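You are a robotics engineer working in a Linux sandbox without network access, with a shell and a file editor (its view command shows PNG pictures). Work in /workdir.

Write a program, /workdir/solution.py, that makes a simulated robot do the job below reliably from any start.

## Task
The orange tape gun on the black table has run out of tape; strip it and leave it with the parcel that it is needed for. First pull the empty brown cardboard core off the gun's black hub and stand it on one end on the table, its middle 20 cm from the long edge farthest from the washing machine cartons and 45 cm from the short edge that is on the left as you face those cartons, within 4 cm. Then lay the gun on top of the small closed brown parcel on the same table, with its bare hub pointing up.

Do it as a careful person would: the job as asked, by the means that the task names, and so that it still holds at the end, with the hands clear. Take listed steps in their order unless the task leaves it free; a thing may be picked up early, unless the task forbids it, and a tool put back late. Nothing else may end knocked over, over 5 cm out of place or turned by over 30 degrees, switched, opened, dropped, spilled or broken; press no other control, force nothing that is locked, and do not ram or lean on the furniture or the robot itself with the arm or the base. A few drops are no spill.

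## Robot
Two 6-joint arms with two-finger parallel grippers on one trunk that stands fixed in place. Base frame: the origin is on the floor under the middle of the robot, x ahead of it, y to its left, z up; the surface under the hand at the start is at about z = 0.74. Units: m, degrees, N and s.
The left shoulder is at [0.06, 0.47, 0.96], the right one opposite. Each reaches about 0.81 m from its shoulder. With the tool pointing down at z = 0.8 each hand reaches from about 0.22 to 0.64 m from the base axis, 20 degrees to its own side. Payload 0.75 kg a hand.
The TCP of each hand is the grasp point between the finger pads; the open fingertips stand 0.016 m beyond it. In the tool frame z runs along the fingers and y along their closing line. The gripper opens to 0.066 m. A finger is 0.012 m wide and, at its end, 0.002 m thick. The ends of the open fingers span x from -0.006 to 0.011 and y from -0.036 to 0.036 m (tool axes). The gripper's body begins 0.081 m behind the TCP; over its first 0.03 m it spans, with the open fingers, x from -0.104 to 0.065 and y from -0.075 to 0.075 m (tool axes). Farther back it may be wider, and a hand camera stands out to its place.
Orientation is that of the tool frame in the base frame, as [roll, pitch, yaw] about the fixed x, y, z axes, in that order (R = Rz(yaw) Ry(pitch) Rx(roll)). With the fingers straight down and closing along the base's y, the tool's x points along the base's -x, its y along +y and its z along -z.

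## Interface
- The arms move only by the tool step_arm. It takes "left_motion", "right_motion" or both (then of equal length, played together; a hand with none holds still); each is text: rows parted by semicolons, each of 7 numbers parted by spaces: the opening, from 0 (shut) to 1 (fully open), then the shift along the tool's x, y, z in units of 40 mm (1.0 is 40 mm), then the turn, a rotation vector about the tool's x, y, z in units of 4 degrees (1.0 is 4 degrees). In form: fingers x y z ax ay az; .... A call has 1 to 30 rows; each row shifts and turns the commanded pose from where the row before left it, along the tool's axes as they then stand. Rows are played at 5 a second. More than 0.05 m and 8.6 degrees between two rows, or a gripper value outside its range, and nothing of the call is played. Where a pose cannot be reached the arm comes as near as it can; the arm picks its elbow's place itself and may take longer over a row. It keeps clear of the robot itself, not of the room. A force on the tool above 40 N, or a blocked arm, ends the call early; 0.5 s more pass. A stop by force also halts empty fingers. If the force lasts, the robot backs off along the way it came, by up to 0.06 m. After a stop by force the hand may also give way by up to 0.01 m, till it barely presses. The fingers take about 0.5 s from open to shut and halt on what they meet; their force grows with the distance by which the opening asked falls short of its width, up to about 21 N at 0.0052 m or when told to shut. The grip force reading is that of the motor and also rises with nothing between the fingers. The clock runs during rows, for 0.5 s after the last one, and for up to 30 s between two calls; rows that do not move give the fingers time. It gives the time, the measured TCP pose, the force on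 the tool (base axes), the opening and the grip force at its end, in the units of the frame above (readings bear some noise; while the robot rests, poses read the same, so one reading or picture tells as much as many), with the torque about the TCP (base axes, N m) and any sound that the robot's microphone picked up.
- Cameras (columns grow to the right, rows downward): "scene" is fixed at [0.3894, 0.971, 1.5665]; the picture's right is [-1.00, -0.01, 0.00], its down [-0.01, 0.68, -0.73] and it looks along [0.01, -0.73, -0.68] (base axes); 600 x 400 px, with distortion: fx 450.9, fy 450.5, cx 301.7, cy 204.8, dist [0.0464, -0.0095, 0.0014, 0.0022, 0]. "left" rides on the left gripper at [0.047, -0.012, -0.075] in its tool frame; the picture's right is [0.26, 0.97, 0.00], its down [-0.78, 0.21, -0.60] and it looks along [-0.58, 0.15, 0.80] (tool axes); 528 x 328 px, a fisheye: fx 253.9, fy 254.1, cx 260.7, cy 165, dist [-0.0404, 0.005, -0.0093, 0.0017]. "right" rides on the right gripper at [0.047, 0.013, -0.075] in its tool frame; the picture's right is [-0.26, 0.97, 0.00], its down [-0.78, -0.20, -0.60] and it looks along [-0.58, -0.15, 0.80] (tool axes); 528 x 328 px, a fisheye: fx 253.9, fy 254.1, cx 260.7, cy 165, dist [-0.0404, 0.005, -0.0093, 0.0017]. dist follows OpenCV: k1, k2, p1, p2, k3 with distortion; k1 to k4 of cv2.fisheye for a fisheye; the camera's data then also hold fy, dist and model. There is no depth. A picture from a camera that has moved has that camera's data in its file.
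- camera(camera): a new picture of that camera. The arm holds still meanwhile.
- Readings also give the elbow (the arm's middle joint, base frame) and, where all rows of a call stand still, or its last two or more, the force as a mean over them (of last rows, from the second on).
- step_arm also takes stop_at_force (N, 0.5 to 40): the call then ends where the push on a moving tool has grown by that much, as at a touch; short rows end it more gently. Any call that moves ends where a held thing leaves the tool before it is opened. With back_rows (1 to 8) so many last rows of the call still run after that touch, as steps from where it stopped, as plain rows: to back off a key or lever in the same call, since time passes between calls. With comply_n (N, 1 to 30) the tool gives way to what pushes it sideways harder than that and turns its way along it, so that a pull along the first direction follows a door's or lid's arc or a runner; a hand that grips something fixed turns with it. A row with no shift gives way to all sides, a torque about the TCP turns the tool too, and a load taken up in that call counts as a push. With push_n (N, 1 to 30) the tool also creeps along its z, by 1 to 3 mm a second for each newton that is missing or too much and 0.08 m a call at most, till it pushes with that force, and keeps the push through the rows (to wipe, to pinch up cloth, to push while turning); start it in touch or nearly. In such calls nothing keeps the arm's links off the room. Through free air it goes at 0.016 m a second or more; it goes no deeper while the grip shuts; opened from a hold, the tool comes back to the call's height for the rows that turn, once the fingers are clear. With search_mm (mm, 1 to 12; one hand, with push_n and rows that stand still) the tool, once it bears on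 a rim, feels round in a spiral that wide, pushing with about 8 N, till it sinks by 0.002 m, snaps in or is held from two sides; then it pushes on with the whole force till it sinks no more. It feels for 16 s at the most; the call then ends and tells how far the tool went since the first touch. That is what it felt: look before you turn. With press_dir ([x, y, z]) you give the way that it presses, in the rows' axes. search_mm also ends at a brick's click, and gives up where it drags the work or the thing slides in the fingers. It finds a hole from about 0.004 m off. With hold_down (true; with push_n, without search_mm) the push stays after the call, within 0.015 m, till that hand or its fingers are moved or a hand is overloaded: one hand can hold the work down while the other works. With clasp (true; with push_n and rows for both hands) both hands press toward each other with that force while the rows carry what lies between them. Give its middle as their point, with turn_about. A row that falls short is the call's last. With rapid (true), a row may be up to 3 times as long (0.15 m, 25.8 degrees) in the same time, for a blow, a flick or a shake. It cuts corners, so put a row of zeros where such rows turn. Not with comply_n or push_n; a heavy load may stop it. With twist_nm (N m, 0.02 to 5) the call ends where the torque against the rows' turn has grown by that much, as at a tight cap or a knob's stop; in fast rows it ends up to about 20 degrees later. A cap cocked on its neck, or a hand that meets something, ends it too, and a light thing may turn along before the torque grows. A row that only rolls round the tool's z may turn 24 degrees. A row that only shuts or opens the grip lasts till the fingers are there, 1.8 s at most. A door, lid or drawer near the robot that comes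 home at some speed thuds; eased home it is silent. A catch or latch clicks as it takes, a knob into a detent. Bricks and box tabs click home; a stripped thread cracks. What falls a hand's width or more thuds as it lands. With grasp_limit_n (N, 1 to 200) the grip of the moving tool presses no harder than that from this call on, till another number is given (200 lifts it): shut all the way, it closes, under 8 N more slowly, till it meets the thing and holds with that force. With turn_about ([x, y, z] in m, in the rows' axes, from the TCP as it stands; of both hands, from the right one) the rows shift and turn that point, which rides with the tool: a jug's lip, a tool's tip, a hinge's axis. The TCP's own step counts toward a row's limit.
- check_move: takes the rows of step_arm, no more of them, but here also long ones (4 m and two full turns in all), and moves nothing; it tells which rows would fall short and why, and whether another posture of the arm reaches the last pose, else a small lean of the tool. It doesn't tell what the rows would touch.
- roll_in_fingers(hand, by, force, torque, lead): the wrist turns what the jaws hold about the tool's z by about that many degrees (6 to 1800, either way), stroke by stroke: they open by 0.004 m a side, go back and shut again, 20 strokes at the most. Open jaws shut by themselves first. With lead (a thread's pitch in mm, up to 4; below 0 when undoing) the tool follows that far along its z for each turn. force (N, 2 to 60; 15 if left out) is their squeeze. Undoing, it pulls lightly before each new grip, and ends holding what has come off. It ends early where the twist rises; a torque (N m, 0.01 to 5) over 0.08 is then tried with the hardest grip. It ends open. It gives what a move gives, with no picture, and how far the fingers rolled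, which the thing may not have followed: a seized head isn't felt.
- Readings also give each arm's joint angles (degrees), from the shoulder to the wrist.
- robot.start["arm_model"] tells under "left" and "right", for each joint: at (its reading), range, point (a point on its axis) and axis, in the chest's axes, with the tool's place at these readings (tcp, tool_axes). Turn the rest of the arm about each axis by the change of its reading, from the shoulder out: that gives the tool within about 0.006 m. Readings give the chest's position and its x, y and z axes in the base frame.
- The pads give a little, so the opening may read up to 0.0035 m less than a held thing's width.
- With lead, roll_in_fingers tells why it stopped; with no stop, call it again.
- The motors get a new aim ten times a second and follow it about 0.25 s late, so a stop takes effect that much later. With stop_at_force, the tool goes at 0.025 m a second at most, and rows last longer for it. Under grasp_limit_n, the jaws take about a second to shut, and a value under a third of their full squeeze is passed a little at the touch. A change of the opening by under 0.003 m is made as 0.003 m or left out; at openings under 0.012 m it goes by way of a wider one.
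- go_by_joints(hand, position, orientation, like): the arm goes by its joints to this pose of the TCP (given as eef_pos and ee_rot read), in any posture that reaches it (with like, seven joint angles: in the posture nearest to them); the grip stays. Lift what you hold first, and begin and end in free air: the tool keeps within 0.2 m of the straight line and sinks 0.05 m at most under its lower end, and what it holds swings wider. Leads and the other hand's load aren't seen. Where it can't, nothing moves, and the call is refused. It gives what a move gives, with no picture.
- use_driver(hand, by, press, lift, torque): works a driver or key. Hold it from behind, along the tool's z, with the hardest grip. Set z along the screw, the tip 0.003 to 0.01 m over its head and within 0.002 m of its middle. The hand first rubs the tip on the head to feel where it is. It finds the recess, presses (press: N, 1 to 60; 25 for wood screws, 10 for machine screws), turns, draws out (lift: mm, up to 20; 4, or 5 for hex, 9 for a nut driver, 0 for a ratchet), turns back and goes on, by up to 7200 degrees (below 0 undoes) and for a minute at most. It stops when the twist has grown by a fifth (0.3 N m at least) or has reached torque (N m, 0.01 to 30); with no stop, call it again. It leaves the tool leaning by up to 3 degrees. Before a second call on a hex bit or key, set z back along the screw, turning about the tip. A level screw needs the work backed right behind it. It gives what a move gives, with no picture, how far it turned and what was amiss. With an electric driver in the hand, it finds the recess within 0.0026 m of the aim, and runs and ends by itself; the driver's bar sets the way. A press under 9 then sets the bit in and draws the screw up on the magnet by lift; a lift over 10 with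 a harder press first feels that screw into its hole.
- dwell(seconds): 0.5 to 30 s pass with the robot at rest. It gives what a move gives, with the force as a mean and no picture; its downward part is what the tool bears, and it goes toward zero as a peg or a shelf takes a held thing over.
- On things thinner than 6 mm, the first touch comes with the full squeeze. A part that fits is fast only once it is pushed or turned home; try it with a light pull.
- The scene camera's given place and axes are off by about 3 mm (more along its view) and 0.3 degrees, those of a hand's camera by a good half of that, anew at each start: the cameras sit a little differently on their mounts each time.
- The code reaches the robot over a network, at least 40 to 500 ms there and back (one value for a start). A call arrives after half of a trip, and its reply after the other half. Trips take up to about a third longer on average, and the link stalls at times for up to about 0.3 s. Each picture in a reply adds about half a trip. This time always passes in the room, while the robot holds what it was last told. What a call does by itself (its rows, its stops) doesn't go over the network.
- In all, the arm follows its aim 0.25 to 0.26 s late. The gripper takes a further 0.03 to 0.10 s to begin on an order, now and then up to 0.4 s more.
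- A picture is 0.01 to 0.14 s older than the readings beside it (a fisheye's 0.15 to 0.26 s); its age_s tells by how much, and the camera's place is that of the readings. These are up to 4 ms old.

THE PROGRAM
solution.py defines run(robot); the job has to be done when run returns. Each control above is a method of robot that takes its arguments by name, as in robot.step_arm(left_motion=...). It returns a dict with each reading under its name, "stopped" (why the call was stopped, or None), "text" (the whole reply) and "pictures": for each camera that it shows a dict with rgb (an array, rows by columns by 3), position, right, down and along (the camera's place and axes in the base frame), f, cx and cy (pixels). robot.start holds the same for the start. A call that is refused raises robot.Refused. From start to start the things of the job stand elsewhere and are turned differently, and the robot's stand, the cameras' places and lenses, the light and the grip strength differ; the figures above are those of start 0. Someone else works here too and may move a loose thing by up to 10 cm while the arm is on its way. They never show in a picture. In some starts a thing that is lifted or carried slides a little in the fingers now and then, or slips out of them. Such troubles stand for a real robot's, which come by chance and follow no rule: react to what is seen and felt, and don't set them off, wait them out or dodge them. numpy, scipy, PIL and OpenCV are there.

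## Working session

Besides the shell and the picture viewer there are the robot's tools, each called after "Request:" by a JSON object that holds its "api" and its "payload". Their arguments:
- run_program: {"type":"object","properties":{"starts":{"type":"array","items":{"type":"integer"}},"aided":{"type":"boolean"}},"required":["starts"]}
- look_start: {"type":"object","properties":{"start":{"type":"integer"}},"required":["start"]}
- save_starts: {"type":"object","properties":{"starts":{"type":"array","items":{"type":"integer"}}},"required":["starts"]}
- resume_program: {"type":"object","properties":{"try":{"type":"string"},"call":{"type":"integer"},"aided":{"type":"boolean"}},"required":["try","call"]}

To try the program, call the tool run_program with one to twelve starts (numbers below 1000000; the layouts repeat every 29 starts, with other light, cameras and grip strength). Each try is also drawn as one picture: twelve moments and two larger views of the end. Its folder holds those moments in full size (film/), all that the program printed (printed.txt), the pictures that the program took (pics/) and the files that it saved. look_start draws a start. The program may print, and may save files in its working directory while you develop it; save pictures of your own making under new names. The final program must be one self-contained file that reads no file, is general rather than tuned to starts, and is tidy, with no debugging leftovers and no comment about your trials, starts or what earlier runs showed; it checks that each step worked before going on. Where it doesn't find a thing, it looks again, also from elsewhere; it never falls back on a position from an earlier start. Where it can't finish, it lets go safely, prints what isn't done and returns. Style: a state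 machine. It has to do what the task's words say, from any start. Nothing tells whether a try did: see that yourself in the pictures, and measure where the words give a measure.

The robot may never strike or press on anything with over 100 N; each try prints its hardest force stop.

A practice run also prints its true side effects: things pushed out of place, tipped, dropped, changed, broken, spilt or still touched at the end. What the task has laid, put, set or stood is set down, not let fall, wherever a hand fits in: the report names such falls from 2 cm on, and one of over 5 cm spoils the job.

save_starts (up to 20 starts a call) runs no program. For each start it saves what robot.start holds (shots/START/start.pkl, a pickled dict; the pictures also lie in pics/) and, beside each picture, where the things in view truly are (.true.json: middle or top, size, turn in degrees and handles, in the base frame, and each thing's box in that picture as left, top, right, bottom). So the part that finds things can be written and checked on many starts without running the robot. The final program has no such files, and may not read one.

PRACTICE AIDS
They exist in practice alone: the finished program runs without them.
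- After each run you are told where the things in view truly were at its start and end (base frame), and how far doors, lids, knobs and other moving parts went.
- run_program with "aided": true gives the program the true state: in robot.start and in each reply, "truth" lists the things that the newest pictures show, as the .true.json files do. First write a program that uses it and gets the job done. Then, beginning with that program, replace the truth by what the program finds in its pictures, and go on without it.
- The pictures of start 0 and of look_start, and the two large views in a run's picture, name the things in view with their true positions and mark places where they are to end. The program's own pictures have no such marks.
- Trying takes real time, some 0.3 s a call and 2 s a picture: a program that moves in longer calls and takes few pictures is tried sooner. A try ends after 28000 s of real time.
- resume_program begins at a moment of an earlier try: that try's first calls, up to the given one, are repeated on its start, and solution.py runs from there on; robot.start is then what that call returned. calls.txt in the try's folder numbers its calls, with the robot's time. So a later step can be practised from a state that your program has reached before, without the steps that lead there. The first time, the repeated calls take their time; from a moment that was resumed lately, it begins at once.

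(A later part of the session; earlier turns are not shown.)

```bash
cd /workdir; cat src/f_job.py
```

```text
# ---------------------------------------------------------------- the job

PIN_FORCE = 15
STROKE = 0.022
MOST_RISK, MOST_SETBACKS, MOST_STEPS = 5, 12, 80
HOLD_WIDTHS = {"gun": (0.008, 0.017), "core": (0.0015, 0.007)}


class Load(namedtuple("Load", "name arm pose state")):
    """A thing in a hand, with its pose in the tool's axes and the state that carries it."""

    @property
    def held(self):
        low, high = HOLD_WIDTHS[self.name]
        return low < self.arm.width < high

    @property
    def balls(self):
        return self.pose.carry(GUN_BALLS if self.name == "gun" else CORE_BALLS)

    def check(self):
        if not self.held:
            raise Setback(f"the {self.name} is not held")


def feasible(plan, step):
    """What a plan holds beside its risk, if that is not too high."""
    if plan[0] > MOST_RISK:
        raise Setback(f"there is no room to {step}")
    return plan[1:] if len(plan) > 2 else plan[1]


class Job:
    """The state machine. A state is a method that does one step, checks it and names the next."""

    def __init__(self, robot):
        self.robot = robot
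        readings = dict(robot.start)
        self.left, self.right = Arm(robot, "left", readings), Arm(robot, "right", readings)
        self.layout = Layout(self.left, self.right)
        self.scene_shift = np.zeros(3)  # from the scene camera's frame to that of the hands
        self.missing = []
        self.load = self.grip = self.way = None

    # ------------------------------------------------------------ looking over the table

    def scene_picture(self):
        picture = Picture(self.robot.camera(camera="scene")["pictures"]["scene"])
        picture.camera = picture.camera.shifted(self.scene_shift)
        picture.mask_balls(np.vstack([self.left.balls(), self.right.balls()]))
        return picture

    def gun_shapes(self):
        shape = gun_shape(self.layout.seat)
        return shape, resting(shape, TIPPED)

    def on_table(self, picture, shapes):
        return best_of(picture.locate(shape, self.layout.table.p, np.divide(TABLE_SIZE, 2)) for shape in shapes)

    def find_table(self, picture):
        if not self.layout.table:
            sighting = picture.locate(TABLE, [0.6, 0, TABLE_Z], [0.25, 0.35])
            self.layout.table = picture.grounded(sighting, TABLE_Z) if sighting.good else None
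        return self.layout.table

    def find_parcel(self, picture):
        """Finds the parcel, and the roll if it is in view."""
        layout = self.layout
        parcel = layout.parcel and picture.relocate(PARCEL, layout.parcel, 0.15)
        if not (parcel and parcel.good):
            parcel = self.on_table(picture, [PARCEL])
        roll = self.on_table(picture, [ROLL])
        if roll.good:
            layout.roll = picture.grounded(roll, layout.table.p[2])
        if parcel.good:
            layout.parcel = picture.grounded(parcel, layout.table.p[2])
        return parcel.good

    def find_gun(self, picture):
        layout, shapes = self.layout, self.gun_shapes()
        above = best_of(picture.locate(shape, layout.lid.p, 0.14) for shape in shapes)
        picture.mask_polygon(layout.lid.apply(np.c_[LID * MM, np.zeros(4)]))
        gun = best_of([above, self.on_table(picture, shapes)])
        if gun.good:
            layout.gun = picture.grounded(gun, (layout.lid if gun is above else layout.table).p[2])
            layout.gun_laid &= gun is above and layout.inset(layout.gun.apply(GUN_MIDDLE)) > 0.02
        return gun.good

    def find_core(self, picture):
        """Finds a core that has been pulled at: still on the hub, standing or lying."""
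        layout = self.layout
        if layout.seat is not None:
            return True
        if not layout.core:
            seats = (picture.refine(CORE, layout.gun.raised(seat)) for seat in np.arange(CORE_SEAT, 0.068, 0.004))
            offsets = [seat.pose.p - layout.gun.p for seat in seats if seat.good]
            aside, seat = min(((math.hypot(x, y), z) for x, y, z in offsets), default=(1, None))
            if aside < 0.008:
                layout.seat = max(seat, CORE_SEAT)
                return True
        self.mask_roll(picture)
        core = self.on_table(picture, [CORE, LYING_CORE])
        if core.good:
            self.update_core(picture.grounded(core, layout.table.p[2]) * core.shape.rest)
        return core.good

    def mask_roll(self, picture):
        if self.layout.roll:
            picture.mask_balls(self.layout.roll.carry([[0, 0, CORE_HEIGHT, 0.05]]))

    def update_core(self, core):
        layout = self.layout
        layout.core_stood = (layout.core_stood and core.tilt < 45 and core.distance(layout.goal) < 0.036
                             and core.distance(layout.core) < 0.02)
        layout.core = core

    def find_missing(self, picture):
        """Strikes off the missing things that a picture shows; each helps to find the next."""
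        while self.missing and getattr(self, "find_" + self.missing[0])(picture):
            self.missing.pop(0)
        return not self.missing

    def things_moved(self):
        """Follows the parcel, the roll and a standing core till they rest; tells if any has moved."""
        layout, moved = self.layout, False
        for _ in range(5):
            picture, resting_now = self.scene_picture(), True
            carried = self.load and self.load.name == "gun"
            picture.mask_thing(BARE_GUN, self.load.arm.tool * self.load.pose if carried else layout.gun)
            for shape in (PARCEL, ROLL, CORE):
                pose = getattr(layout, shape.name)
                if not pose or pose.tilt > 45:
                    continue
                if shape is CORE:
                    self.mask_roll(picture)
                sighting = picture.relocate(shape, pose, 0.12)
                if sighting.good and sighting.seen > 0.4 and sighting.pose.distance(pose) > 0.012:
                    resting_now = False
                    if shape is CORE:
                        self.update_core(sighting.pose)
                    setattr(layout, shape.name, sighting.pose)
            if resting_now:
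                break
            moved = True
        return moved

    # ------------------------------------------------------------ looking from close by

    def sight(self, arm, shapes, pose):
        """Finds a thing near a pose with a hand's camera, from a second place if need be."""
        middle = pose.apply(shapes[0].middle) * [1, 1, 0]
        floor = self.layout.lid if pose.p[2] > self.layout.lid.p[2] - 0.04 else self.layout.table
        for step in ([0, 0, 0], [-0.02, 0, 0.025]):
            if any(step):
                arm.move(arm.tool.shifted(step))
            picture = arm.picture()
            for reach, swing in ((0.035, 15), (0.12, 40)):
                yaws = pose.yaw + np.arange(-swing, swing + 1, 5) if shapes[0].name == "gun" else None
                sightings = [picture.locate(shape, middle + UP * floor.p[2], reach, yaws) for shape in shapes]
                sighting = best_of(sightings)
                if sighting.good:
                    return sighting
        raise Setback(f"the {shapes[0].name} is not where it was")

    def sight_gun(self, arm):
        """Finds the gun from a hand, and from how it rests, how that hand truly leans."""
        sighting = self.sight(arm, self.gun_shapes(), self.layout.gun)
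        level = min((sighting.pose * shape.rest.inverse() for shape in self.gun_shapes()),
                    key=lambda pose: pose.tilt)
        arm.lean = level.righting @ arm.lean
        self.layout.gun = sighting.pose.turned(level.righting, arm.tool.p)

    def tie_frames(self, shift):
        """Takes up the shift of a thing from the scene camera's frame to a hand's, unless it has moved."""
        if np.linalg.norm(self.scene_shift + shift) > 0.032:
            return False
        self.scene_shift += shift
        for name in ("table", "parcel", "roll", "core"):
            pose = getattr(self.layout, name)
            setattr(self.layout, name, pose and pose.shifted(shift))
        return True

    # ------------------------------------------------------------ moving

    def travel(self, arm, target):
        """Takes a hand past the things to a pose; a load is kept low where there is room."""
        layout, tool, load = self.layout, arm.tool, self.load
        other = (self.right if arm is self.left else self.left).balls()
        carries = load is not None and load.arm is arm
        gun = None if carries and load.name == "gun" else layout.gun
        core = layout.core if layout.seat is None else gun and gun.raised(layout.seat)

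        def at(share, height):
            pose = tool.toward(target, share)
            return pose.raised(height - pose.p[2])

        top = max(tool.p[2], target.p[2])
        routes = [[]] + [[at(0, top + rise), at(1, top + rise)] for rise in (0, 0.02, 0.04, 0.07, 0.11)]
        routes += [[at(share, tool.p[2]), at(share, target.p[2])] for share in (0.3, 0.45, 0.6, 0.75) * carries]
        options = []
        for corners in routes:
            path = arm.line(*corners, target, pace=0.012) if carries else arm.arc(*corners, target)
            tools = [arm.links(joints)[2] for joints in path]
            gaps = []
            for joints, pose in zip(path, tools):
                balls = np.vstack([arm.balls(joints)] + ([pose.carry(load.balls)] if carries else []))
                gaps.append(min(ball_gap(balls, other), layout.gap(balls, gun, core)))
            risk = np.mean([closeness(gap - 0.005) for gap in gaps]) + closeness(min(gaps))
            height = np.mean([pose.p[2] for pose in tools]) - top
            options.append((risk + max(map(joint_strain, path)) + 3 * height + 0.02 * len(corners), path))
        _, path = least(options)
        # A loaded arm sags, so it goes in short stages that each start from where it has got to.
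        for stage in np.array_split(path, math.ceil(len(path) / 6) if carries else 1):
            arm.follow(arm.stairs(stage))

    def park(self):
        for arm in (self.right, self.left):
            if arm.tool.distance(arm.parked) > 0.03 and not (self.load and self.load.arm is arm):
                arm.opening = FULL_OPENING
                if self.layout.parcel:
                    self.travel(arm, arm.parked)
                else:
                    arm.follow(arm.arc(arm.parked))

    def hover(self, arm, grip):
        """Brings a hand over a grip on the gun, and finds the gun from there."""
        arm.opening = FULL_OPENING
        self.travel(arm, self.layout.gun * grip.raised(HOVER))
        self.sight_gun(arm)

    def approach(self, arm, grip):
        """Hovers over the gun; tells whether it and the things around it are still as planned."""
        planned = self.layout.gun
        self.hover(arm, grip)
        gun = self.layout.gun
        in_place = gun.angle(planned) < 10 and self.tie_frames(gun.apply(GUN_MIDDLE) - planned.apply(GUN_MIDDLE))
        return not self.things_moved() and in_place

    def descend(self, arm, shape, pose, grip, opening):
        """Comes down a thing's axis to a grip on it, by sight; gives the thing's pose."""
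        arm.opening = opening
        for rise in (0.035, 0.05):
            arm.settle(pose * grip.raised(rise), within=0.004)
            sighting = arm.picture().track(shape, pose, 1.0)
            if sighting.good:
                break
        else:
            raise Setback(f"the {shape.name} is not where it was")
        pose = sighting.righted
        arm.settle(pose * grip.raised(0.018))
        arm.lower(pose * grip, up=pose.R[:, 2])
        if arm.tool.distance(pose * grip) > 0.010:
            raise Setback(f"the hand has not got down to the {shape.name}")
        return pose

    def take(self, arm, name, pose, state):
        """Shuts a hand on the thing at a pose, to be carried by a state."""
        self.load = Load(name, arm, arm.tool.inverse() * pose, state)
        arm.set_opening(0)
        self.load.check()

    def take_gun(self, arm, state):
        """Grips the gun by its wall and lifts it just off what it lies on."""
        layout = self.layout
        shape = self.gun_shapes()[int(layout.gun.tilt > 8)]
        layout.gun = self.descend(arm, shape, layout.gun, self.grip, WALL_OPENING)
        self.take(arm, "gun", layout.gun, state)
        arm.move(arm.tool.raised(CARRY_HEIGHT), pace=0.008)
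        self.load.check()
        return state

    def set_gun_down(self, gun):
        """Lowers the gun to a pose, then strokes its wall toward the hub so that it lies flat."""
        arm, to_hub = self.load.arm, gun.R @ -WALL_NORMAL
        self.load.check()
        arm.lower(gun.shifted(-0.5 * STROKE * to_hub) * self.load.pose.inverse())
        self.layout.gun, self.load = gun, None
        arm.set_opening(0.022)
        arm.move(arm.tool.shifted(STROKE * to_hub).raised(0.002), pace=0.004)
        self.let_go(arm, WALL_OPENING)

    def let_go(self, arm, opening):
        """Opens a hand and takes it up, clear of what it held."""
        if self.load and self.load.arm is arm:
            self.load = None
        arm.set_opening(opening)
        tool = arm.tool
        backs = (tool.raised(0.06).shifted(-back * tool.R[:, 2] * [1, 1, 0]) for back in (0, 0.03, 0.06))
        _, clear = least((arm.strain(pose) + 0.05 * i, pose) for i, pose in enumerate(backs))
        arm.move(clear, pace=0.01)

    # ------------------------------------------------------------ states

    def survey(self):
        """Clears the scene camera's view and finds everything in it."""
        self.park()
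        self.missing = ["table", "parcel", "gun", "core"]
        return "choose" if self.find_missing(self.scene_picture()) else "search"

    def search(self):
        """Looks for what is missing with the hands' cameras."""
        for arm in (self.left, self.right):
            for lookout in arm.lookouts:
                arm.follow(arm.arc(lookout))
                if self.find_missing(arm.picture()):
                    return "choose"
            self.park()
        raise Setback(f"the {self.missing[0]} is not found")

    def choose(self):
        """Picks the next step, or a better spot for the gun first."""
        layout = self.layout
        self.park()
        on_hub = layout.seat is not None
        if not layout.gun_on_parcel:
            risk = layout.spot_risk(layout.gun, layout.lay_risks())
            risk += MOST_RISK * (on_hub and layout.gun.tilt > 8)
            if risk > 0.6:
                if on_hub and layout.shift_grip_risk(layout.gun) > 0.5:
                    return "draw_gun"
                spot_risk, self.grip, self.way = layout.plan_spot()
                if spot_risk < min(risk - 0.3, MOST_RISK):
                    return "pick_gun"
        if not layout.core_stood:
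            return "pin_gun" if on_hub else "pick_core"
        return "finish" if layout.gun_laid else "lift_gun"

    def draw_gun(self):
        """Draws a far gun over the table by its core, into the right hand's reach."""
        layout, arm = self.layout, self.right
        _, grip = feasible(layout.plan_rim_grip(arm, layout.gun.raised(layout.seat)), "reach the gun")
        if not self.approach(arm, grip.raised(layout.seat)):
            return "choose"
        _, shift = layout.plan_draw(grip)
        core = self.descend(arm, CORE, layout.gun.raised(layout.seat), grip.raised(0.002), RIM_OPENING)
        self.take(arm, "core", core, None)
        start = arm.tool
        for share in (1 / 3, 2 / 3, 1):
            arm.follow(arm.line(start.shifted(share * shift), pace=0.008))
            self.load.check()
        layout.gun = layout.gun.shifted(shift)
        self.let_go(arm, RIM_OPENING)
        return "survey"

    def pick_gun(self):
        """Takes the gun with the right hand, to move it to a better spot."""
        return self.take_gun(self.right, "shift_gun") if self.approach(self.right, self.grip) else "choose"

    def shift_gun(self):
        """Carries the gun low over the table to its spot."""
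        way = [pose.raised(self.layout.table.p[2] - pose.p[2]) for pose in self.way]
        self.right.move(*(pose.raised(CARRY_HEIGHT) * self.load.pose.inverse() for pose in way), pace=0.012)
        self.set_gun_down(way[-1])
        return "survey"

    def pin_gun(self):
        """Brings the left hand over the core, and holds the gun down with the right."""
        layout, arm = self.layout, self.right
        pin, self.grip = feasible(layout.plan_pull(layout.gun), "pull the core")
        if not self.approach(self.left, self.grip.raised(layout.seat)):
            return "choose"
        planned = layout.gun
        self.hover(arm, pin)
        if layout.gun.distance(planned) > 0.04:
            return "choose"
        layout.gun = self.descend(arm, gun_shape(layout.seat), layout.gun, pin, 0)
        arm.press_down(PIN_FORCE)
        if arm.tool.distance(layout.gun * pin) > 0.018:
            raise Setback("the hand does not bear on the gun")
        return "pinch_core"

    def pinch_core(self):
        """Grips the core's rim with the left hand."""
        layout, arm = self.layout, self.left
        self.sight_gun(arm)
        core = self.descend(arm, CORE, layout.gun.raised(layout.seat), self.grip, RIM_OPENING)
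        self.take(arm, "core", core, None)
        return "pull_core"

    def pull_core(self):
        """Pulls the core straight up, in steps that each make up for the arm's drift."""
        layout, arm = self.layout, self.left
        start, pin, length = arm.tool, self.right.tool, PULL_HEIGHT - layout.seat
        layout.seat = None
        for _ in range(14):
            risen = arm.tool.p[2] - start.p[2]
            if risen > length - 0.004:
                break
            arm.move(start.raised(min(risen + 0.014, length)), pace=0.006)
            self.load.check()
            if self.right.tool.distance(pin) > 0.012:
                raise Setback("the gun is not held down")
        else:
            raise Setback("the core does not come off")
        self.load = self.load._replace(state="stand_core")
        self.let_go(self.right, 0)
        return "stand_core"

    def pick_core(self):
        """Takes up a core that has slipped, or has been moved off its place."""
        layout = self.layout
        arm, planned, grip = feasible(layout.plan_take_core(), "take the core")
        shape = CORE if planned.tilt < 45 else LYING_CORE
        arm.opening = FULL_OPENING
        self.travel(arm, planned * grip.raised(HOVER))
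        core = self.sight(arm, [shape], planned).righted
        if self.things_moved() or core.distance(planned) > 0.04 or core.angle(planned) > 20:
            layout.core = core
            return "choose"
        self.take(arm, "core", self.descend(arm, shape, core, grip, RIM_OPENING), "stand_core")
        layout.core = None
        arm.move(arm.tool.raised(CARRY_HEIGHT), pace=0.008)
        self.load.check()
        return "stand_core"

    def stand_core(self):
        """Carries the core to its place and stands it there."""
        layout, load = self.layout, self.load
        self.park()
        for _ in range(3):
            place = feasible(layout.plan_core_place(layout.gun), "stand the core")
            tool = feasible(layout.plan_stand(load.arm, place, load.pose.inverse()), "stand the core")
            self.travel(load.arm, tool.raised(CARRY_HEIGHT))
            if not self.things_moved():
                break
        load.arm.settle(tool.raised(0.012), within=0.004)
        load.check()
        load.arm.lower(tool.raised(-0.001))
        layout.core, layout.core_stood = Pose(place.p), True
        self.let_go(load.arm, 0.024)
        return "survey"

    def lift_gun(self):
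        """Takes the bare gun with the left hand."""
        layout = self.layout
        self.grip = feasible(layout.plan_lift(layout.gun, layout.core, layout.lay_risks()), "lift the gun")
        return self.take_gun(self.left, "lay_gun") if self.approach(self.left, self.grip) else "choose"

    def lay_gun(self):
        """Carries the gun over the parcel and lays it down."""
        grip = self.load.pose.inverse()
        for _ in range(3):
            _, gun = self.layout.plan_lay(grip)
            self.travel(self.left, gun.raised(LAY_HEIGHT) * grip)
            if not self.things_moved():
                break
        self.set_gun_down(gun)
        return "check_gun"

    def check_gun(self):
        """Makes sure from close by that the gun lies flat on the parcel."""
        self.left.set_opening(FULL_OPENING)
        self.sight_gun(self.left)
        self.layout.gun_laid = self.layout.gun_on_parcel and self.layout.gun.tilt < 8
        return "survey"

    def recover(self):
        """Goes on with a thing that is still held; else takes the hands away and looks again."""
        if self.load and self.load.held and self.load.state:
            return self.load.state
        self.clear_hands()
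        return "survey"

    def clear_hands(self):
        for arm in (self.left, self.right):
            if arm.opening < FULL_OPENING:
                self.let_go(arm, max(arm.opening, 0.022))

    def finish(self):
        """Ends once the things are seen to rest."""
        return "survey" if self.things_moved() else None

    def give_up(self):
        """Sets down what is held, takes the hands away and tells what is not done."""
        steps = [self.load.arm.sink] if self.load and self.load.held else []
        for step in steps + [self.clear_hands, self.park]:
            with contextlib.suppress(Setback, self.robot.Refused):
                step()
        if not self.layout.core_stood:
            print("Not done: the core does not stand on its place.")
        if not self.layout.gun_laid:
            print("Not done: the gun does not lie flat on the parcel.")


def run(robot):
    job, state, setbacks = Job(robot), "survey", 0
    for _ in range(MOST_STEPS):
        try:
            state = getattr(job, state)()
        except (Setback, robot.Refused) as trouble:
            print(f"Setback in {state}: {trouble}")
            state, setbacks = "recover", setbacks + 1
        if state is None:
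            print("Done: the core stands on its place and the gun lies on the parcel.")
            return
        if setbacks > MOST_SETBACKS:
            break
    job.give_up()
```

```bash
cd /workdir; ls dev; cat dev/tail.py dev/res.py dev/v.py dev/build.sh dev/ed.py dev/t_plan.py dev/lib.py dev/common.py; ls runs
```

```text
Q.pkl
Q2.pkl
Q3.pkl
ba.py
build.sh
col.py
common.py
e1.py
e2.py
e3.py
e4.py
e5.py
e6.py
ed.py
fcal.py
fing.py
fr.py
fr2.py
fr3.py
layouts.py
lib.py
m0.png
m1.png
m2.png
mont.py
orth.py
orth2.py
ov.py
ref.py
ref2.py
res.py
summ.py
t_core.py
t_hand.py
t_log.py
t_plan.py
t_scene.py
t_tab.py
t_table.py
tail.py
tilt.py
v.py
vis0.py
x0.py
xlib.py
z.png
zc.py
zoom.py
zoomg.py


# ---- dev logging
import pickle as _pk, time as _tm
np.set_printoptions(precision=1,suppress=True,linewidth=170)
_LOG=[];_OUT=[];_J=[None];_N=[0]
def _p(*a): _OUT.append(' '.join(str(x) for x in a))
class _Proxy:
    def __init__(s,r): s._r=r;s.start=r.start;s.Refused=r.Refused;s.rd=dict(r.start)
    def __getattr__(s,k): return getattr(s._r,k)
    def step_arm(s,**k):
        _N[0]+=1
        r=s._r.step_arm(**k);s.rd.update(r)
        if r['stopped']: _p('   STOP',r['time'],r['stopped'][:150])
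        if 'sound' in r and r['sound']: _p('   SOUND',r['time'],r['sound'])
        return r
    def camera(s,camera):
        _N[0]+=1
        c=s._r.camera(camera=camera);j=_J[0]
        e=dict(c);e['state']={k:v for k,v in s.rd.items() if k not in('pictures','text','arm_model','truth')};e['cam']=camera
        e['lean']={a.side:a.lean.copy() for a in(j.left,j.right)};e['shift']=j.scene_shift.copy()
        e['layout']={n:(getattr(j.layout,n).p,getattr(j.layout,n).R) for n in('table','parcel','roll','gun','core') if getattr(j.layout,n)}
        e['held']=j.load and (j.load.pose.p,j.load.pose.R);e['st']=_ST[0];e['seat']=j.layout.seat
        e['mount']={a.side:MOUNT_ERRORS[a.mount_votes.argmax()] for a in(j.left,j.right)}
        _LOG.append(e)
        T={t['name']:t for t in c.get('truth',[])}
        _p('  pic',len(_LOG)-1,camera,'t%.0f'%s.rd['time'],*[(n.split()[-1],T[n]['centre'],T[n].get('yaw'),T[n].get('tilt')) for n in('empty tape core','orange tape gun','parcel') if n in T])
        return c
_ST=[''];_SEQ=[]
def _wrap_state(n):
    f=getattr(Job,n)
    def g(self):
        _J[0]=self;_ST[0]=n;t=_tm.process_time();_p('==',n,'t%.0f'%self.left.readings['time'],'call',_N[0],'shift',self.scene_shift*1000);_SEQ.append(n)
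        try: return f(self)
        except (Setback,self.robot.Refused) as e: _p('   SETBACK',e);_SEQ[-1]+='!';raise
        finally: _p('   cpu %.1f'%(_tm.process_time()-t)) if _tm.process_time()-t>4 else None
    setattr(Job,n,g)
_src=[n for n in Job.__dict__]
for _n in _src[_src.index('survey'):]:
    if callable(Job.__dict__[_n]) and not _n.startswith('_') and Job.__dict__[_n].__code__.co_argcount==1: _wrap_state(_n)
def _wrap_pic(n):
    f=getattr(Picture,n)
    def g(self,*a,**k):
        _E[0]+=1
        try: s=f(self,*a,**k)
        finally: _E[0]-=1
        if _E[0]==0: _p('     ',n,s.shape.name+('*' if s.shape.rest.tilt>1 else ''),s.pose.p*1000,'yaw %.0f tilt %.1f m%.2f s%.2f c%.2f'%(s.pose.yaw,s.level.tilt,s.match,s.seen,s.colour),'ok' if s.good else 'BAD')
        return s
    setattr(Picture,n,g)
_E=[0]
for _n in('locate','track','relocate'): _wrap_pic(_n)
def _wrap_arm(n):
    f=getattr(Arm,n)
    def g(self,*a,**k):
        f(self,*a,**k)
        if n in('lower','settle'): _p('    ',n,self.side,(self.tool.p-a[0].p)*1000,'F',np.array(self.readings[self.side+'_contact_force']),'q',self.joints(self.tool).round())
        else: _p('    ',n,self.side,a,'w',self.width,self.tool.p*1000,'F',np.array(self.readings[self.side+'_contact_force']))
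    setattr(Arm,n,g)
for _n in('lower','set_opening','press_down'): _wrap_arm(_n)
_ch=Load.check
def _check(self):
    arm=self.arm;_p('     hold',arm.side,arm.width,arm.tool.p*1000,'F',np.array(arm.readings[arm.side+'_contact_force']));_ch(self)
Load.check=_check
def _wrap_plan(n):
    f=getattr(Layout,n)
    def g(self,*a,**k):
        _D[0]+=1
        try: r=f(self,*a,**k)
        finally: _D[0]-=1
        if _D[0]==0: _p('    ',n,'%.2f'%(r[0] if isinstance(r,tuple) else r),*([r[2][-1].p*1000,round(r[2][-1].yaw)] if n=='plan_spot' and r[2] else []))
        return r
    setattr(Layout,n,g)
_D=[0]
for _n in [n for n in Layout.__dict__ if n.startswith('plan_')]+['spot_risk']: _wrap_plan(_n)
_lr=Layout.lay_risks
def _lrs(self):
    _D[0]+=1
    try: return _lr(self)
    finally: _D[0]-=1
Layout.lay_risks=_lrs
_run=run
def run(robot):
    _LOG.append({k:v for k,v in robot.start.items()})
    try: _run(_Proxy(robot))
    finally:
        _p('SEQ',' '.join(_SEQ))
        _pk.dump(_LOG,open('log.pkl','wb'));open('trace.txt','w').write('\n'.join(_OUT)+'\n')
"""res.py run-prefix: one line per try"""
import sys,glob,pickle,re,numpy as np
for run in sorted(glob.glob('/workdir/runs/'+sys.argv[1]+'_*'),key=lambda r:int(r.split('start')[-1])):
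    try: t=open(run+'/trace.txt').read()
    except OSError: continue
    seq=re.search(r'^SEQ (.*)',t,re.M).group(1).replace('survey choose ','|').replace('pin_gun pinch_core pull_core','PULL').replace('pick_gun shift_gun ','SHIFT ').replace('lift_gun lay_gun check_gun','LAY').replace('recover ','').replace('clear_hands ','')
    log=pickle.load(open(run+'/log.pkl','rb'))
    tl=[(x['tilt']) for c in log[1:] if c['st']=='lay_gun' for x in c.get('truth',[]) if x['name']=='orange tape gun']
    sh=max(np.linalg.norm(c['shift']) for c in log[1:])
    print(run.split('/')[-1],seq,'| carry tilt',tl,'max shift %.0f'%(1000*sh))
"""v.py run:idx,idx run:idx ... -> dev/z.png"""
import sys,pickle,numpy as np,cv2,glob
ims=[]
for a in sys.argv[1:]:
    r,sel=a.split(':');run=glob.glob('runs/%s'%r.replace('/','_start'))[0]
    log=pickle.load(open(run+'/log.pkl','rb'))
    for i in map(int,sel.split(',')):
        for k,p in log[i]['pictures'].items():
            im=cv2.resize(p['rgb'][:,:,::-1],(528,328),interpolation=cv2.INTER_AREA);im=(255*(im/255.)**0.75).astype(np.uint8)
            cv2.putText(im,'%s:%d'%(r,i),(5,20),0,0.6,(0,255,255),2);ims.append(im)
while len(ims)%3: ims.append(ims[0]*0)
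cv2.imwrite('dev/z.png',np.vstack([np.hstack(ims[i:i+3]) for i in range(0,len(ims),3)]))
#!/bin/sh
cd /workdir
if [ "$1" = final ]; then cat src/[a-z]_*.py > solution.py; else cat src/[a-z]_*.py dev/tail.py > solution.py; fi
python3 -c "import solution" && echo built
def sub(p,old,new):
    p='/workdir/src/'+[f for f in __import__('os').listdir('/workdir/src') if f.startswith(p)][0]
    s=open(p).read();assert s.count(old)==1,(p,old,s.count(old));open(p,'w').write(s.replace(old,new))
import sys,time; sys.path.insert(0,'/workdir/dev')
from layouts import layouts
from common import load
exec(open('/workdir/dev/lib.py').read())
np.set_printoptions(precision=2,suppress=True,linewidth=160)
class Rb: start=load(0)[0]
rd=dict(Rb.start)
L,R=Arm(Rb,'left',rd),Arm(Rb,'right',rd)
def make(l):
    w=Layout(L,R);w.table=Pose([*l['table'],.74]);w.parcel=Pose.level(*l['parcel'],.74,l['pyaw']);w.roll=Pose([*l['roll'],.74]);w.gun=Pose([*l['hub'],.74]);return w
if __name__=='__main__':
  print(Layout(L,R).crowding)
  for g in Layout.LIFT_GRIPS[2:3]+Layout.SHIFT_GRIPS[2:3]: print(g.p,g.R[:,0],g.R[:,2])
  for l in layouts():
    if sys.argv[1:] and str(l['s']) not in sys.argv[1:]: continue
    w=make(l);t0=time.time();r0=w.spot_risk(w.gun,w.lay_risks());sg=w.shift_grip_risk(w.gun);o='%2d now %.2f sg %.2f'%(l['s'],min(r0,99),min(sg,99))
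    if sg>.5:
        rr,_,grip=w.plan_rim_grip(R,w.gun.raised(w.seat));rd_,sh=w.plan_draw(grip);o+=' DRAW %.2f %.2f %s'%(rr,rd_,sh[:2]);w.gun=w.gun.shifted(sh)
    r,grip,way=w.plan_spot();t=time.time()-t0
    if grip is None: print(o,'none');continue
    sp=way[-1];rc,place=w.plan_core_place(sp);rp,pin,pg=w.plan_pull(sp);rl,lg=w.plan_lift(sp,place,w.lay_risks());ry,lay=w.plan_lay(lg);rs=w.plan_shift(sp)[0];w.gun=sp
    print(o,'risk %.2f'%r,'spot',sp.p[:2],'%.0f'%sp.yaw,'w',len(way),'shift %.2f/%.0f'%(rs,180-grip.tilt),'core %.2f stand %.2f pull %.2f (%d,%d) lift %.2f lay %.2f/%.0f'%(rc,w.plan_stand(L,place,pg)[0],rp,Layout.PIN_GRIPS.index(pin),Layout.PULL_GRIPS.index(pg),rl-ry,ry,180-lg.tilt),'gap %.0f'%(1000*w.gap(sp.carry(GUN_BALLS),core=w.goal)),'t%.1f'%t)
import sys,pickle,glob,time; sys.path.insert(0,'/workdir/dev')
exec(''.join(open(f).read() for f in sorted(glob.glob('/workdir/src/[a-z]_*.py'))))
np.set_printoptions(precision=1,suppress=True,linewidth=170)
def rtool(r,h): return Pose(r[h+'_eef_pos'],Rotation.from_euler('xyz',r[h+'_ee_rot'],degrees=True).as_matrix())
def getlog(r): return pickle.load(open(glob.glob('/workdir/runs/%s'%r.replace('/','_start'))[0]+'/log.pkl','rb'))
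import pickle,json,numpy as np,cv2
def load(s):
    d=pickle.load(open(f'/workdir/shots/{s}/start.pkl','rb'))
    T={}
    for c in ('scene','left','right'):
        for t in json.load(open(f'/workdir/shots/{s}/pics/000_{c}.true.json'))['things']: T[t['name']]=t
    return d,T
def project(p,P):
    P=np.asarray(P,float)
    d=P-np.asarray(p['position'])
    x=d@np.asarray(p['right']);y=d@np.asarray(p['down']);z=d@np.asarray(p['along'])
    k=p['dist']
    if p['model']=='fisheye':
        r=np.hypot(x,y)+1e-12;th=np.arctan2(r,z);t2=th*th
        td=th*(1+t2*(k[0]+t2*(k[1]+t2*(k[2]+t2*k[3]))))
        u=x/r*td;v=y/r*td
    else:
        a=x/z;b=y/z;r2=a*a+b*b;rad=1+r2*(k[0]+r2*(k[1]+r2*k[4]))
        u=a*rad+2*k[2]*a*b+k[3]*(r2+2*a*a);v=b*rad+k[2]*(r2+2*b*b)+2*k[3]*a*b
    return np.stack([p['f']*u+p['cx'],p['fy']*v+p['cy']],-1)
def ortho(p,z,x0,x1,y0,y1,res):
    xs=np.arange(x1,x0,-res);ys=np.arange(y1,y0,-res)
    X,Y=np.meshgrid(xs,ys,indexing='ij')
    uv=project(p,np.stack([X,Y,X*0+z],-1)).astype(np.float32)
    return cv2.remap(p['rgb'],uv[...,0],uv[...,1],cv2.INTER_CUBIC)
003_start1
004_start1
005_start1
005_start4
005_start8
006_start1
008_start3
009_start3
010_start3
011_start2
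012_start3
012_start40
012_start42
012_start47
012_start52
012_start53
013_start10
013_start11
013_start12
013_start13
013_start14
013_start15
013_start16
013_start17
013_start5
013_start6
013_start7
013_start9
014_start13
014_start6
015_start6
016_start13
016_start18
016_start5
016_start6
017_start18
018_start18
019_start10
019_start11
019_start12
019_start14
019_start18
019_start19
019_start5
019_start6
```

```bash
cd /workdir; cat runs/019_start14/trace.txt | cut -c1-200 | sed -n 1,200p; ls runs/019_start14 runs/019_start14/film
```

```text
== survey t0 call 0 shift [0. 0. 0.]
  pic 1 scene t9 ('core', [0.447, -0.077, 0.783], 60.0, 0) ('gun', [0.537, -0.116, 0.782], -90.0, 0) ('parcel', [0.699, 0.148, 0.8], -24.0, 0)
      locate table [548.5  41.1 740. ] yaw -0 tilt 0.0 m0.81 s0.41 c1.51 ok
      locate parcel [699.5 136.4 740. ] yaw 156 tilt 0.0 m0.85 s0.75 c1.08 ok
      locate roll [ 465.9 -320.4  740. ] yaw -0 tilt 0.0 m0.99 s0.99 c1.07 ok
      locate gun [764.2 -37.9 860. ] yaw 148 tilt 0.0 m0.20 s0.17 c0.06 BAD
      locate gun* [806.  -86.8 886.6] yaw 119 tilt 0.0 m0.25 s0.20 c0.06 BAD
      locate gun [445.9 -87.7 740. ] yaw -0 tilt 0.0 m0.96 s0.82 c0.99 ok
      locate gun* [ 433.8 -122.8  766.6] yaw 19 tilt 0.0 m0.63 s0.54 c0.58 ok
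== choose t9 call 3 shift [0. 0. 0.]
     spot_risk 36.22
     plan_spot 0.44 [330.   0. 740.] 0
   cpu 9.1
== pick_gun t9 call 3 shift [0. 0. 0.]
  pic 2 right t32 ('core', [0.447, -0.077, 0.783], 60.0, 0) ('gun', [0.537, -0.116, 0.782], -90.0, 0) ('parcel', [0.699, 0.148, 0.8], -24.0, 0)
      locate gun [447.2 -83.8 736.5] yaw 2 tilt 0.9 m0.95 s0.63 c0.36 ok
      locate gun* [446.4 -84.1 737.5] yaw 2 tilt 16.6 m0.83 s0.55 c0.32 BAD
  pic 3 scene t32 ('core', [0.447, -0.077, 0.783], 60.0, 0) ('gun', [0.537, -0.116, 0.782], -90.0, 0) ('parcel', [0.699, 0.148, 0.8], -24.0, 0)
      relocate parcel [701.  145.7 737.6] yaw 156 tilt 0.0 m0.85 s0.76 c0.00 ok
      relocate roll [ 467.3 -311.   737.6] yaw -0 tilt 0.0 m0.99 s0.99 c0.00 ok
  pic 4 right t36 ('core', [0.447, -0.077, 0.783], 60.0, 0) ('gun', [0.537, -0.116, 0.782], -90.0, 0) ('parcel', [0.699, 0.148, 0.8], -24.0, 0)
      track gun [446.5 -81.7 738.3] yaw 2 tilt 0.2 m0.89 s0.49 c0.00 ok
     lower right [ 0.9 -0.8 -0.8] F [-24.1 -12.7   3.1] q [ 28.  53.  58.  31.  62. -83.]
     set_opening right (0,) w 0.0126 [ 535.2 -109.7  813.2] F [-19.5  -8.3   2.3]
     hold right 0.0126 [ 535.2 -109.7  813.2] F [-19.5  -8.3   2.3]
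     hold right 0.0126 [ 532.4 -113.6  818.7] F [  8.7   6.2 -14.5]
== shift_gun t43 call 14 shift [ 1.5  9.3 -2.4]
   STOP 44.8 stopped in row 4 (right hand): the force on the tool passed its limit at 40 N (the readings are from after the stop); the commanded pose is now the me
   SETBACK stopped in row 4 (right hand): the force on the tool passed its limit at 40 N (the readings are from after the stop); the commanded pose is now the measured one
== recover t45 call 15 shift [ 1.5  9.3 -2.4]
== shift_gun t45 call 15 shift [ 1.5  9.3 -2.4]
   STOP 46.5 stopped in row 6 (right hand): the force on the tool passed its limit at 40 N (the readings are from after the stop); the commanded pose is now the me
   SETBACK stopped in row 6 (right hand): the force on the tool passed its limit at 40 N (the readings are from after the stop); the commanded pose is now the measured one
== recover t46 call 16 shift [ 1.5  9.3 -2.4]
== shift_gun t46 call 16 shift [ 1.5  9.3 -2.4]
     hold right 0.0128 [420.4 -31.  831.4] F [ 20.3  17.4 -10.9]
     lower right [1.2 1.6 4.8] F [-10.8 -10.    4.6] q [ 42.  43.  76.  33.  47. -74.]
     set_opening right (0.022,) w 0.022 [429.3 -28.  816.6] F [-1.8 -1.6 -0.3]
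     set_opening right (0.034,) w 0.0338 [406.3 -30.  817.6] F [12.3 12.5 -6.4]
== survey t63 call 24 shift [ 1.5  9.3 -2.4]
  pic 5 scene t68 ('core', [0.327, 0.002, 0.783], 59.0, 0) ('gun', [0.415, -0.039, 0.782], -91.0, 0) ('parcel', [0.699, 0.148, 0.8], -24.0, 0)
      relocate parcel [701.  145.7 737.6] yaw 156 tilt 0.0 m0.85 s0.75 c0.00 ok
      locate roll [ 467.4 -311.2  737.6] yaw -0 tilt 0.0 m0.99 s0.99 c1.06 ok
      locate gun [767.   31.5 857.6] yaw -144 tilt 0.0 m0.16 s0.15 c0.09 BAD
      locate gun* [812.9 -54.2 884.2] yaw 176 tilt 0.0 m0.21 s0.18 c0.10 BAD
      locate gun [326.4   0.1 737.6] yaw -2 tilt 0.0 m0.91 s0.78 c0.90 ok
      locate gun* [298.6 -40.8 764.2] yaw 19 tilt 0.0 m0.59 s0.52 c0.64 ok
== choose t68 call 26 shift [ 1.5  9.3 -2.4]
     spot_risk 0.27
== pin_gun t68 call 26 shift [ 1.5  9.3 -2.4]
     plan_pull 0.05
  pic 6 left t76 ('core', [0.327, 0.002, 0.783], 59.0, 0) ('gun', [0.415, -0.039, 0.782], -91.0, 0) ('parcel', [0.699, 0.148, 0.8], -24.0, 0)
      locate gun [332.3  -7.5 742.9] yaw 0 tilt 3.1 m0.79 s0.42 c0.40 ok
      locate gun* [324.5 -14.6 743.2] yaw 5 tilt 13.7 m0.34 s0.19 c0.38 BAD
  pic 7 scene t76 ('core', [0.327, 0.002, 0.783], 59.0, 0) ('gun', [0.415, -0.039, 0.782], -91.0, 0) ('parcel', [0.699, 0.148, 0.8], -24.0, 0)
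      relocate parcel [701.1 143.8 740.6] yaw 156 tilt 0.0 m0.85 s0.75 c0.00 ok
      relocate roll [ 467.4 -313.   740.6] yaw -0 tilt 0.0 m0.99 s0.99 c0.00 ok
  pic 8 right t82 ('core', [0.327, 0.002, 0.783], 59.0, 0) ('gun', [0.415, -0.039, 0.782], -91.0, 0) ('parcel', [0.699, 0.148, 0.8], -24.0, 0)
      locate gun [323.3  -1.  738.6] yaw 0 tilt 0.4 m0.90 s0.78 c0.83 ok
      locate gun* [317.2  -6.1 743.5] yaw 8 tilt 7.8 m0.37 s0.33 c0.60 BAD
  pic 9 right t85 ('core', [0.327, 0.002, 0.783], 59.0, 0) ('gun', [0.415, -0.039, 0.782], -91.0, 0) ('parcel', [0.699, 0.148, 0.8], -24.0, 0)
      track gun [321.4  -0.6 738.3] yaw 0 tilt 0.2 m0.70 s0.24 c0.00 ok
     lower right [ 0.4 -0.3 -0.2] F [3.4 1.2 8.2] q [ 41.  23. 110.  50.  33. -45.]
     press_down right (15,) w 0.0 [358.9 -95.1 841. ] F [ 0.  -3.5 21.4]
   cpu 4.2
== pinch_core t93 call 36 shift [1.5 7.5 0.6]
  pic 10 left t93 ('core', [0.329, 0.006, 0.782], 58.0, 0) ('gun', [0.418, -0.035, 0.782], -92.0, 0) ('parcel', [0.699, 0.148, 0.8], -24.0, 0)
      locate gun [327.6   0.2 740.9] yaw 0 tilt 0.1 m0.83 s0.45 c0.44 ok
      locate gun* [327.6   0.2 740.9] yaw 0 tilt 16.9 m0.83 s0.45 c0.30 BAD
  pic 11 left t95 ('core', [0.33, 0.006, 0.782], 58.0, 0) ('gun', [0.418, -0.035, 0.782], -92.0, 0) ('parcel', [0.699, 0.148, 0.8], -24.0, 0)
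      track core [327.7   0.6 748.4] yaw 0 tilt 0.0 m0.90 s0.61 c0.00 ok
     lower left [-0.6 -0.9  2.7] F [ 1.4 -6.5 12.4] q [-63.  37.  80.   2.  61.  71.]
     set_opening left (0,) w 0.0032 [296.5  24.1 830.1] F [ 2.2 -5.9 11. ]
     hold left 0.0032 [296.5  24.1 830.1] F [ 2.2 -5.9 11. ]
== pull_core t101 call 43 shift [1.5 7.5 0.6]
     hold left 0.0032 [296.9  24.7 836.3] F [  4.5 -10.8 -11.4]
     hold left 0.0032 [296.3  26.  846.7] F [ 13.2 -24.  -10. ]
     hold left 0.0032 [296.   25.7 861. ] F [  0.2   1.8 -11.5]
     hold left 0.0032 [296.8  24.2 877.1] F [  0.6   3.6 -10.3]
     hold left 0.0032 [296.2  21.7 894.7] F [ 0.   1.9 -8.5]
     hold left 0.0032 [296.3  25.2 908. ] F [-1.   0.4 -8.1]
     hold left 0.0032 [296.8  23.7 922.4] F [-1.4  1.2 -9.1]
     hold left 0.0032 [296.7  24.2 929.9] F [-1.2  1.  -9.1]
     set_opening right (0,) w 0.0 [358.8 -92.6 840.7] F [-6.5 -5.3 25.3]
== stand_core t115 call 53 shift [1.5 7.5 0.6]
     plan_core_place 0.00
     plan_stand 0.02
   STOP 121.6 stopped in row 8 (left hand): the held thing left the tool; the commanded pose is now the measured one
   SETBACK stopped in row 8 (left hand): the held thing left the tool; the commanded pose is now the measured one
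== recover t122 call 55 shift [1.5 7.5 0.6]
== clear_hands t122 call 55 shift [1.5 7.5 0.6]
     set_opening left (0.022,) w 0.022 [299.3  53.8 951. ] F [-1.8  0.4 -1.7]
== survey t125 call 57 shift [1.5 7.5 0.6]
  pic 12 scene t130 ('core', [0.357, 0.107, 0.783], -14.0, 90) ('gun', [0.415, -0.034, 0.782], -91.0, 0) ('parcel', [0.699, 0.148, 0.8], -24.0, 0)
      relocate parcel [701.1 143.8 740.6] yaw 156 tilt 0.0 m0.84 s0.75 c0.00 ok
      locate roll [ 467.4 -313.   740.6] yaw -0 tilt 0.0 m0.99 s0.99 c1.07 ok
      locate gun [639.6  89.6 860.6] yaw -101 tilt 0.0 m0.22 s0.18 c0.09 BAD
      locate gun* [762.5 -21.5 887.1] yaw -165 tilt 0.0 m0.22 s0.19 c0.10 BAD
      locate gun [327.2   5.3 740.6] yaw -2 tilt 0.0 m0.87 s0.67 c0.73 ok
      locate gun* [298.9 -37.4 767.1] yaw 19 tilt 0.0 m0.65 s0.53 c0.52 ok
      locate core [267.7  -7.  740.6] yaw 0 tilt 0.0 m0.30 s0.30 c0.22 BAD
      locate core* [307.4  99.2 782.9] yaw -145 tilt 0.0 m0.00 s0.00 c0.40 BAD
   cpu 4.7
== search t130 call 59 shift [1.5 7.5 0.6]
  pic 13 left t136 ('core', [0.357, 0.107, 0.783], -14.0, 90) ('gun', [0.415, -0.034, 0.782], -91.0, 0) ('parcel', [0.699, 0.148, 0.8], -24.0, 0)
      locate core [951.5 378.3 734.7] yaw -0 tilt 1.3 m0.25 s0.25 c0.25 BAD
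      locate core* [354.2  70.5 781.5] yaw 77 tilt 0.2 m0.52 s0.52 c0.43 BAD
  pic 14 left t143 ('core', [0.357, 0.107, 0.783], -14.0, 90) ('gun', [0.415, -0.034, 0.782], -91.0, 0) ('parcel', [0.699, 0.148, 0.8], -24.0, 0)
      locate core [964.9 464.4 741. ] yaw -0 tilt 0.4 m0.16 s0.16 c0.41 BAD
      locate core* [930.8 594.2 782.9] yaw -50 tilt 0.0 m0.00 s0.00 c0.46 BAD
  pic 15 left t147 ('core', [0.357, 0.107, 0.783], -14.0, 90) ('gun', [0.415, -0.034, 0.782], -91.0, 0) ('parcel', [0.699, 0.148, 0.8], -24.0, 0)
      locate core [948.9 367.9 744.7] yaw -0 tilt 2.5 m0.29 s0.29 c0.28 BAD
      locate core* [420.6 -33.8 786.1] yaw 172 tilt 0.9 m0.33 s0.33 c0.48 BAD
  pic 16 left t152 ('core', [0.357, 0.107, 0.783], -14.0, 90) ('gun', [0.415, -0.034, 0.782], -91.0, 0) ('parcel', [0.699, 0.148, 0.8], -24.0, 0)
      locate core [940.3 235.2 738.7] yaw -0 tilt 1.6 m0.21 s0.21 c0.28 BAD
      locate core* [941.7 197.1 782.9] yaw 80 tilt 0.0 m0.00 s0.00 c0.40 BAD
  pic 17 left t160 ('core', [0.357, 0.107, 0.783], -14.0, 90) ('gun', [0.415, -0.034, 0.782], -91.0, 0) ('parcel', [0.699, 0.148, 0.8], -24.0, 0)
      locate core [358.9 165.1 741. ] yaw -0 tilt 0.7 m0.29 s0.29 c0.34 BAD
      locate core* [358.9  90.9 773.8] yaw 78 tilt 1.6 m0.93 s0.93 c0.60 ok
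   cpu 10.8
== choose t160 call 69 shift [1.5 7.5 0.6]
     spot_risk 0.21
== pick_core t164 call 70 shift [1.5 7.5 0.6]
     plan_take_core 0.49
  pic 18 left t169 ('core', [0.357, 0.107, 0.783], -14.0, 90) ('gun', [0.415, -0.034, 0.782], -91.0, 0) ('parcel', [0.699, 0.148, 0.8], -24.0, 0)
      locate core* [343.4  80.1 771.6] yaw 74 tilt 2.7 m1.00 s0.44 c0.17 ok
  pic 19 scene t169 ('core', [0.357, 0.107, 0.783], -14.0, 90) ('gun', [0.415, -0.034, 0.782], -91.0, 0) ('parcel', [0.699, 0.148, 0.8], -24.0, 0)
      relocate parcel [701.  143.9 740.6] yaw 156 tilt 0.0 m0.86 s0.76 c0.00 ok
      relocate roll [ 467.4 -313.   740.6] yaw -0 tilt 0.0 m0.99 s0.99 c0.00 ok
  pic 20 left t172 ('core', [0.357, 0.107, 0.783], -14.0, 90) ('gun', [0.415, -0.034, 0.782], -91.0, 0) ('parcel', [0.699, 0.148, 0.8], -24.0, 0)
      track core* [343.8  74.9 770.4] yaw 77 tilt 1.4 m0.74 s0.55 c0.00 ok
     lower left [ 0.7 -0.2 -0.1] F [-10.1   6.9   5.9] q [-29.  33. 115. -66.  53. -59.]
     set_opening left (0,) w 0.0038 [327.2 157.2 790.9] F [-4.9  3.9  5.1]
     hold left 0.0038 [327.2 157.2 790.9] F [-4.9  3.9  5.1]
     hold left 0.0038 [324.8 158.5 812.8] F [11.  -5.2 -9.4]
== stand_core t179 call 80 shift [1.5 7.5 0.6]
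     plan_core_place 0.00
     plan_stand 0.26
  pic 21 scene t190 ('core', [0.389, 0.179, 0.795], -174.0, 52) ('gun', [0.415, -0.034, 0.782], -91.0, 0) ('parcel', [0.699, 0.148, 0.8], -24.0, 0)
      relocate parcel [700.9 143.8 740.6] yaw 156 tilt 0.0 m0.86 s0.76 c0.00 ok
      relocate roll [ 467.4 -313.   740.6] yaw -0 tilt 0.0 m0.99 s0.99 c0.00 ok
     hold left 0.0041 [366.9 174.6 845. ] F [ 7.1 -5.5 14.4]
     lower left [-15.3  -7.8  28. ] F [ 8.1 -8.  16.7] q [ -24.   28.  108.  -55.   61. -174.]
     set_opening left (0.024,) w 0.0243 [363.3 182.  832.7] F [ 0.5 -2.5  6. ]
== survey t198 call 94 shift [1.5 7.5 0.6]
  pic 22 scene t206 ('core', [0.339, 0.219, 0.782], -71.0, 90) ('gun', [0.415, -0.034, 0.782], -91.0, 0) ('parcel', [0.699, 0.148, 0.8], -24.0, 0)
      relocate parcel [701.  143.8 740.6] yaw 156 tilt 0.0 m0.85 s0.76 c0.00 ok
      locate roll [ 467.4 -313.   740.6] yaw -0 tilt 0.0 m0.99 s0.99 c1.07 ok
      locate gun [631.6  89.9 860.6] yaw -99 tilt 0.0 m0.25 s0.20 c0.09 BAD
      locate gun* [766.3 -14.4 887.1] yaw -165 tilt 0.0 m0.22 s0.18 c0.10 BAD
      locate gun [327.4   5.4 740.6] yaw -2 tilt 0.0 m0.86 s0.67 c0.72 ok
      locate gun* [297.7 -37.4 767.1] yaw 19 tilt 0.0 m0.65 s0.52 c0.52 ok
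      locate core [265.8  -1.6 740.6] yaw 0 tilt 0.0 m0.33 s0.33 c0.23 BAD
      locate core* [198.7   7.2 782.9] yaw 46 tilt 0.0 m0.24 s0.24 c0.34 BAD
   cpu 4.5
== search t206 call 97 shift [1.5 7.5 0.6]
  pic 23 left t212 ('core', [0.339, 0.219, 0.782], -71.0, 90) ('gun', [0.415, -0.034, 0.782], -91.0, 0) ('parcel', [0.699, 0.148, 0.8], -24.0, 0)
      locate core [681.3 601.6 742. ] yaw -0 tilt 0.3 m0.49 s0.11 c0.23 BAD
      locate core* [902.7 610.6 782.8] yaw 124 tilt 0.2 m0.00 s0.00 c0.46 BAD
  pic 24 left t219 ('core', [0.339, 0.219, 0.782], -71.0, 90) ('gun', [0.415, -0.034, 0.782], -91.0, 0) ('parcel', [0.699, 0.148, 0.8], -24.0, 0)
      locate core [902.2 447.5 737.8] yaw -0 tilt 1.5 m0.28 s0.28 c0.35 BAD
      locate core* [825.2 485.  783.9] yaw -83 tilt 0.1 m0.16 s0.16 c0.45 BAD
  pic 25 left t223 ('core', [0.339, 0.219, 0.782], -71.0, 90) ('gun', [0.415, -0.034, 0.782], -91.0, 0) ('parcel', [0.699, 0.148, 0.8], -24.0, 0)
      locate core [962.  374.4 741.1] yaw 0 tilt 0.7 m0.24 s0.24 c0.27 BAD
      locate core* [423.3 -41.2 780.5] yaw 173 tilt 0.1 m0.27 s0.27 c0.45 BAD
  pic 26 left t228 ('core', [0.339, 0.219, 0.782], -71.0, 90) ('gun', [0.415, -0.034, 0.782], -91.0, 0) ('parcel', [0.699, 0.148, 0.8], -24.0, 0)
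      locate core [932.5 240.7 741.6] yaw 0 tilt 1.1 m0.29 s0.29 c0.31 BAD
      locate core* [924.6 203.8 782.9] yaw 75 tilt 0.0 m0.00 s0.00 c0.40 BAD
  pic 27 left t235 ('core', [0.339, 0.219, 0.782], -71.0, 90) ('gun', [0.415, -0.034, 0.782], -91.0, 0) ('parcel', [0.699, 0.148, 0.8], -24.0, 0)
      locate core [343.6 238.6 743.3] yaw 0 tilt 2.3 m0.31 s0.31 c0.26 BAD
      locate core* [359.1 201.5 774.2] yaw 113 tilt 2.3 m0.92 s0.92 c0.59 ok
   cpu 9.6
== choose t235 call 107 shift [1.5 7.5 0.6]
     spot_risk 0.21
== pick_core t239 call 108 shift [1.5 7.5 0.6]
     plan_take_core 0.63
  pic 28 left t246 ('core', [0.339, 0.219, 0.782], -71.0, 90) ('gun', [0.415, -0.034, 0.782], -91.0, 0) ('parcel', [0.699, 0.148, 0.8], -24.0, 0)
      locate core* [379.  197.2 792.6] yaw 137 tilt 5.6 m0.19 s0.17 c0.27 BAD
      locate core* [341.5 188.3 766.1] yaw 111 tilt 4.5 m0.93 s0.93 c0.40 ok
  pic 29 scene t246 ('core', [0.339, 0.219, 0.782], -71.0, 90) ('gun', [0.415, -0.034, 0.782], -91.0, 0) ('parcel', [0.699, 0.148, 0.8], -24.0, 0)
      relocate parcel [701.  143.8 740.6] yaw 156 tilt 0.0 m0.85 s0.76 c0.00 ok
      relocate roll [ 467.3 -313.   740.6] yaw -0 tilt 0.0 m0.98 s0.98 c0.00 ok
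  pic 30 left t249 ('core', [0.265, 0.257, 0.782], -158.0, 90) ('gun', [0.415, -0.034, 0.782], -91.0, 0) ('parcel', [0.699, 0.148, 0.8], -24.0, 0)
      track core* [321.6 180.6 784.6] yaw 112 tilt 0.1 m0.14 s0.14 c0.00 BAD
  pic 31 left t251 ('core', [0.264, 0.256, 0.782], 22.0, 90) ('gun', [0.415, -0.034, 0.782], -91.0, 0) ('parcel', [0.699, 0.148, 0.8], -24.0, 0)
      track core* [311.5 185.4 785.1] yaw 111 tilt 0.0 m0.16 s0.16 c0.00 BAD
   SETBACK the core is not where it was
== recover t251 call 115 shift [1.5 7.5 0.6]
== clear_hands t251 call 115 shift [1.5 7.5 0.6]
     set_opening left (0.022,) w 0.022 [334.7 322.4 771.3] F [-0.3 -0.1 -1.7]
== survey t256 call 117 shift [1.5 7.5 0.6]
  pic 32 scene t262 ('core', [0.265, 0.257, 0.782], 22.0, 90) ('gun', [0.415, -0.034, 0.782], -91.0, 0) ('parcel', [0.699, 0.148, 0.8], -24.0, 0)
      relocate parcel [701.  143.8 740.6] yaw 156 tilt 0.0 m0.85 s0.76 c0.00 ok
      locate roll [ 467.4 -313.   740.6] yaw -0 tilt 0.0 m0.99 s0.99 c1.07 ok
      locate gun [641.7  89.1 860.6] yaw -102 tilt 0.0 m0.21 s0.18 c0.09 BAD
      locate gun* [763.8 -22.1 887.1] yaw -165 tilt 0.0 m0.23 s0.19 c0.10 BAD
      locate gun [327.3   5.4 740.6] yaw -2 tilt 0.0 m0.86 s0.67 c0.72 ok
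      locate gun* [299.9 -37.5 767.1] yaw 19 tilt 0.0 m0.66 s0.54 c0.52 ok
      locate core [269.3 -36.3 740.6] yaw -0 tilt 0.0 m0.28 s0.28 c0.22 BAD
      locate core* [188.6  13.  782.9] yaw 37 tilt 0.0 m0.33 s0.33 c0.39 BAD
runs/019_start14:
calls.txt
film
film.png
log.pkl
pics
printed.txt
solution.py
trace.txt

runs/019_start14/film:
00_0s.png
01_45s.png
02_78s.png
03_130s.png
04_190s.png
05_247s.png
06_326s.png
07_433s.png
08_551s.png
09_654s.png
10_761s.png
11_868s.png
```

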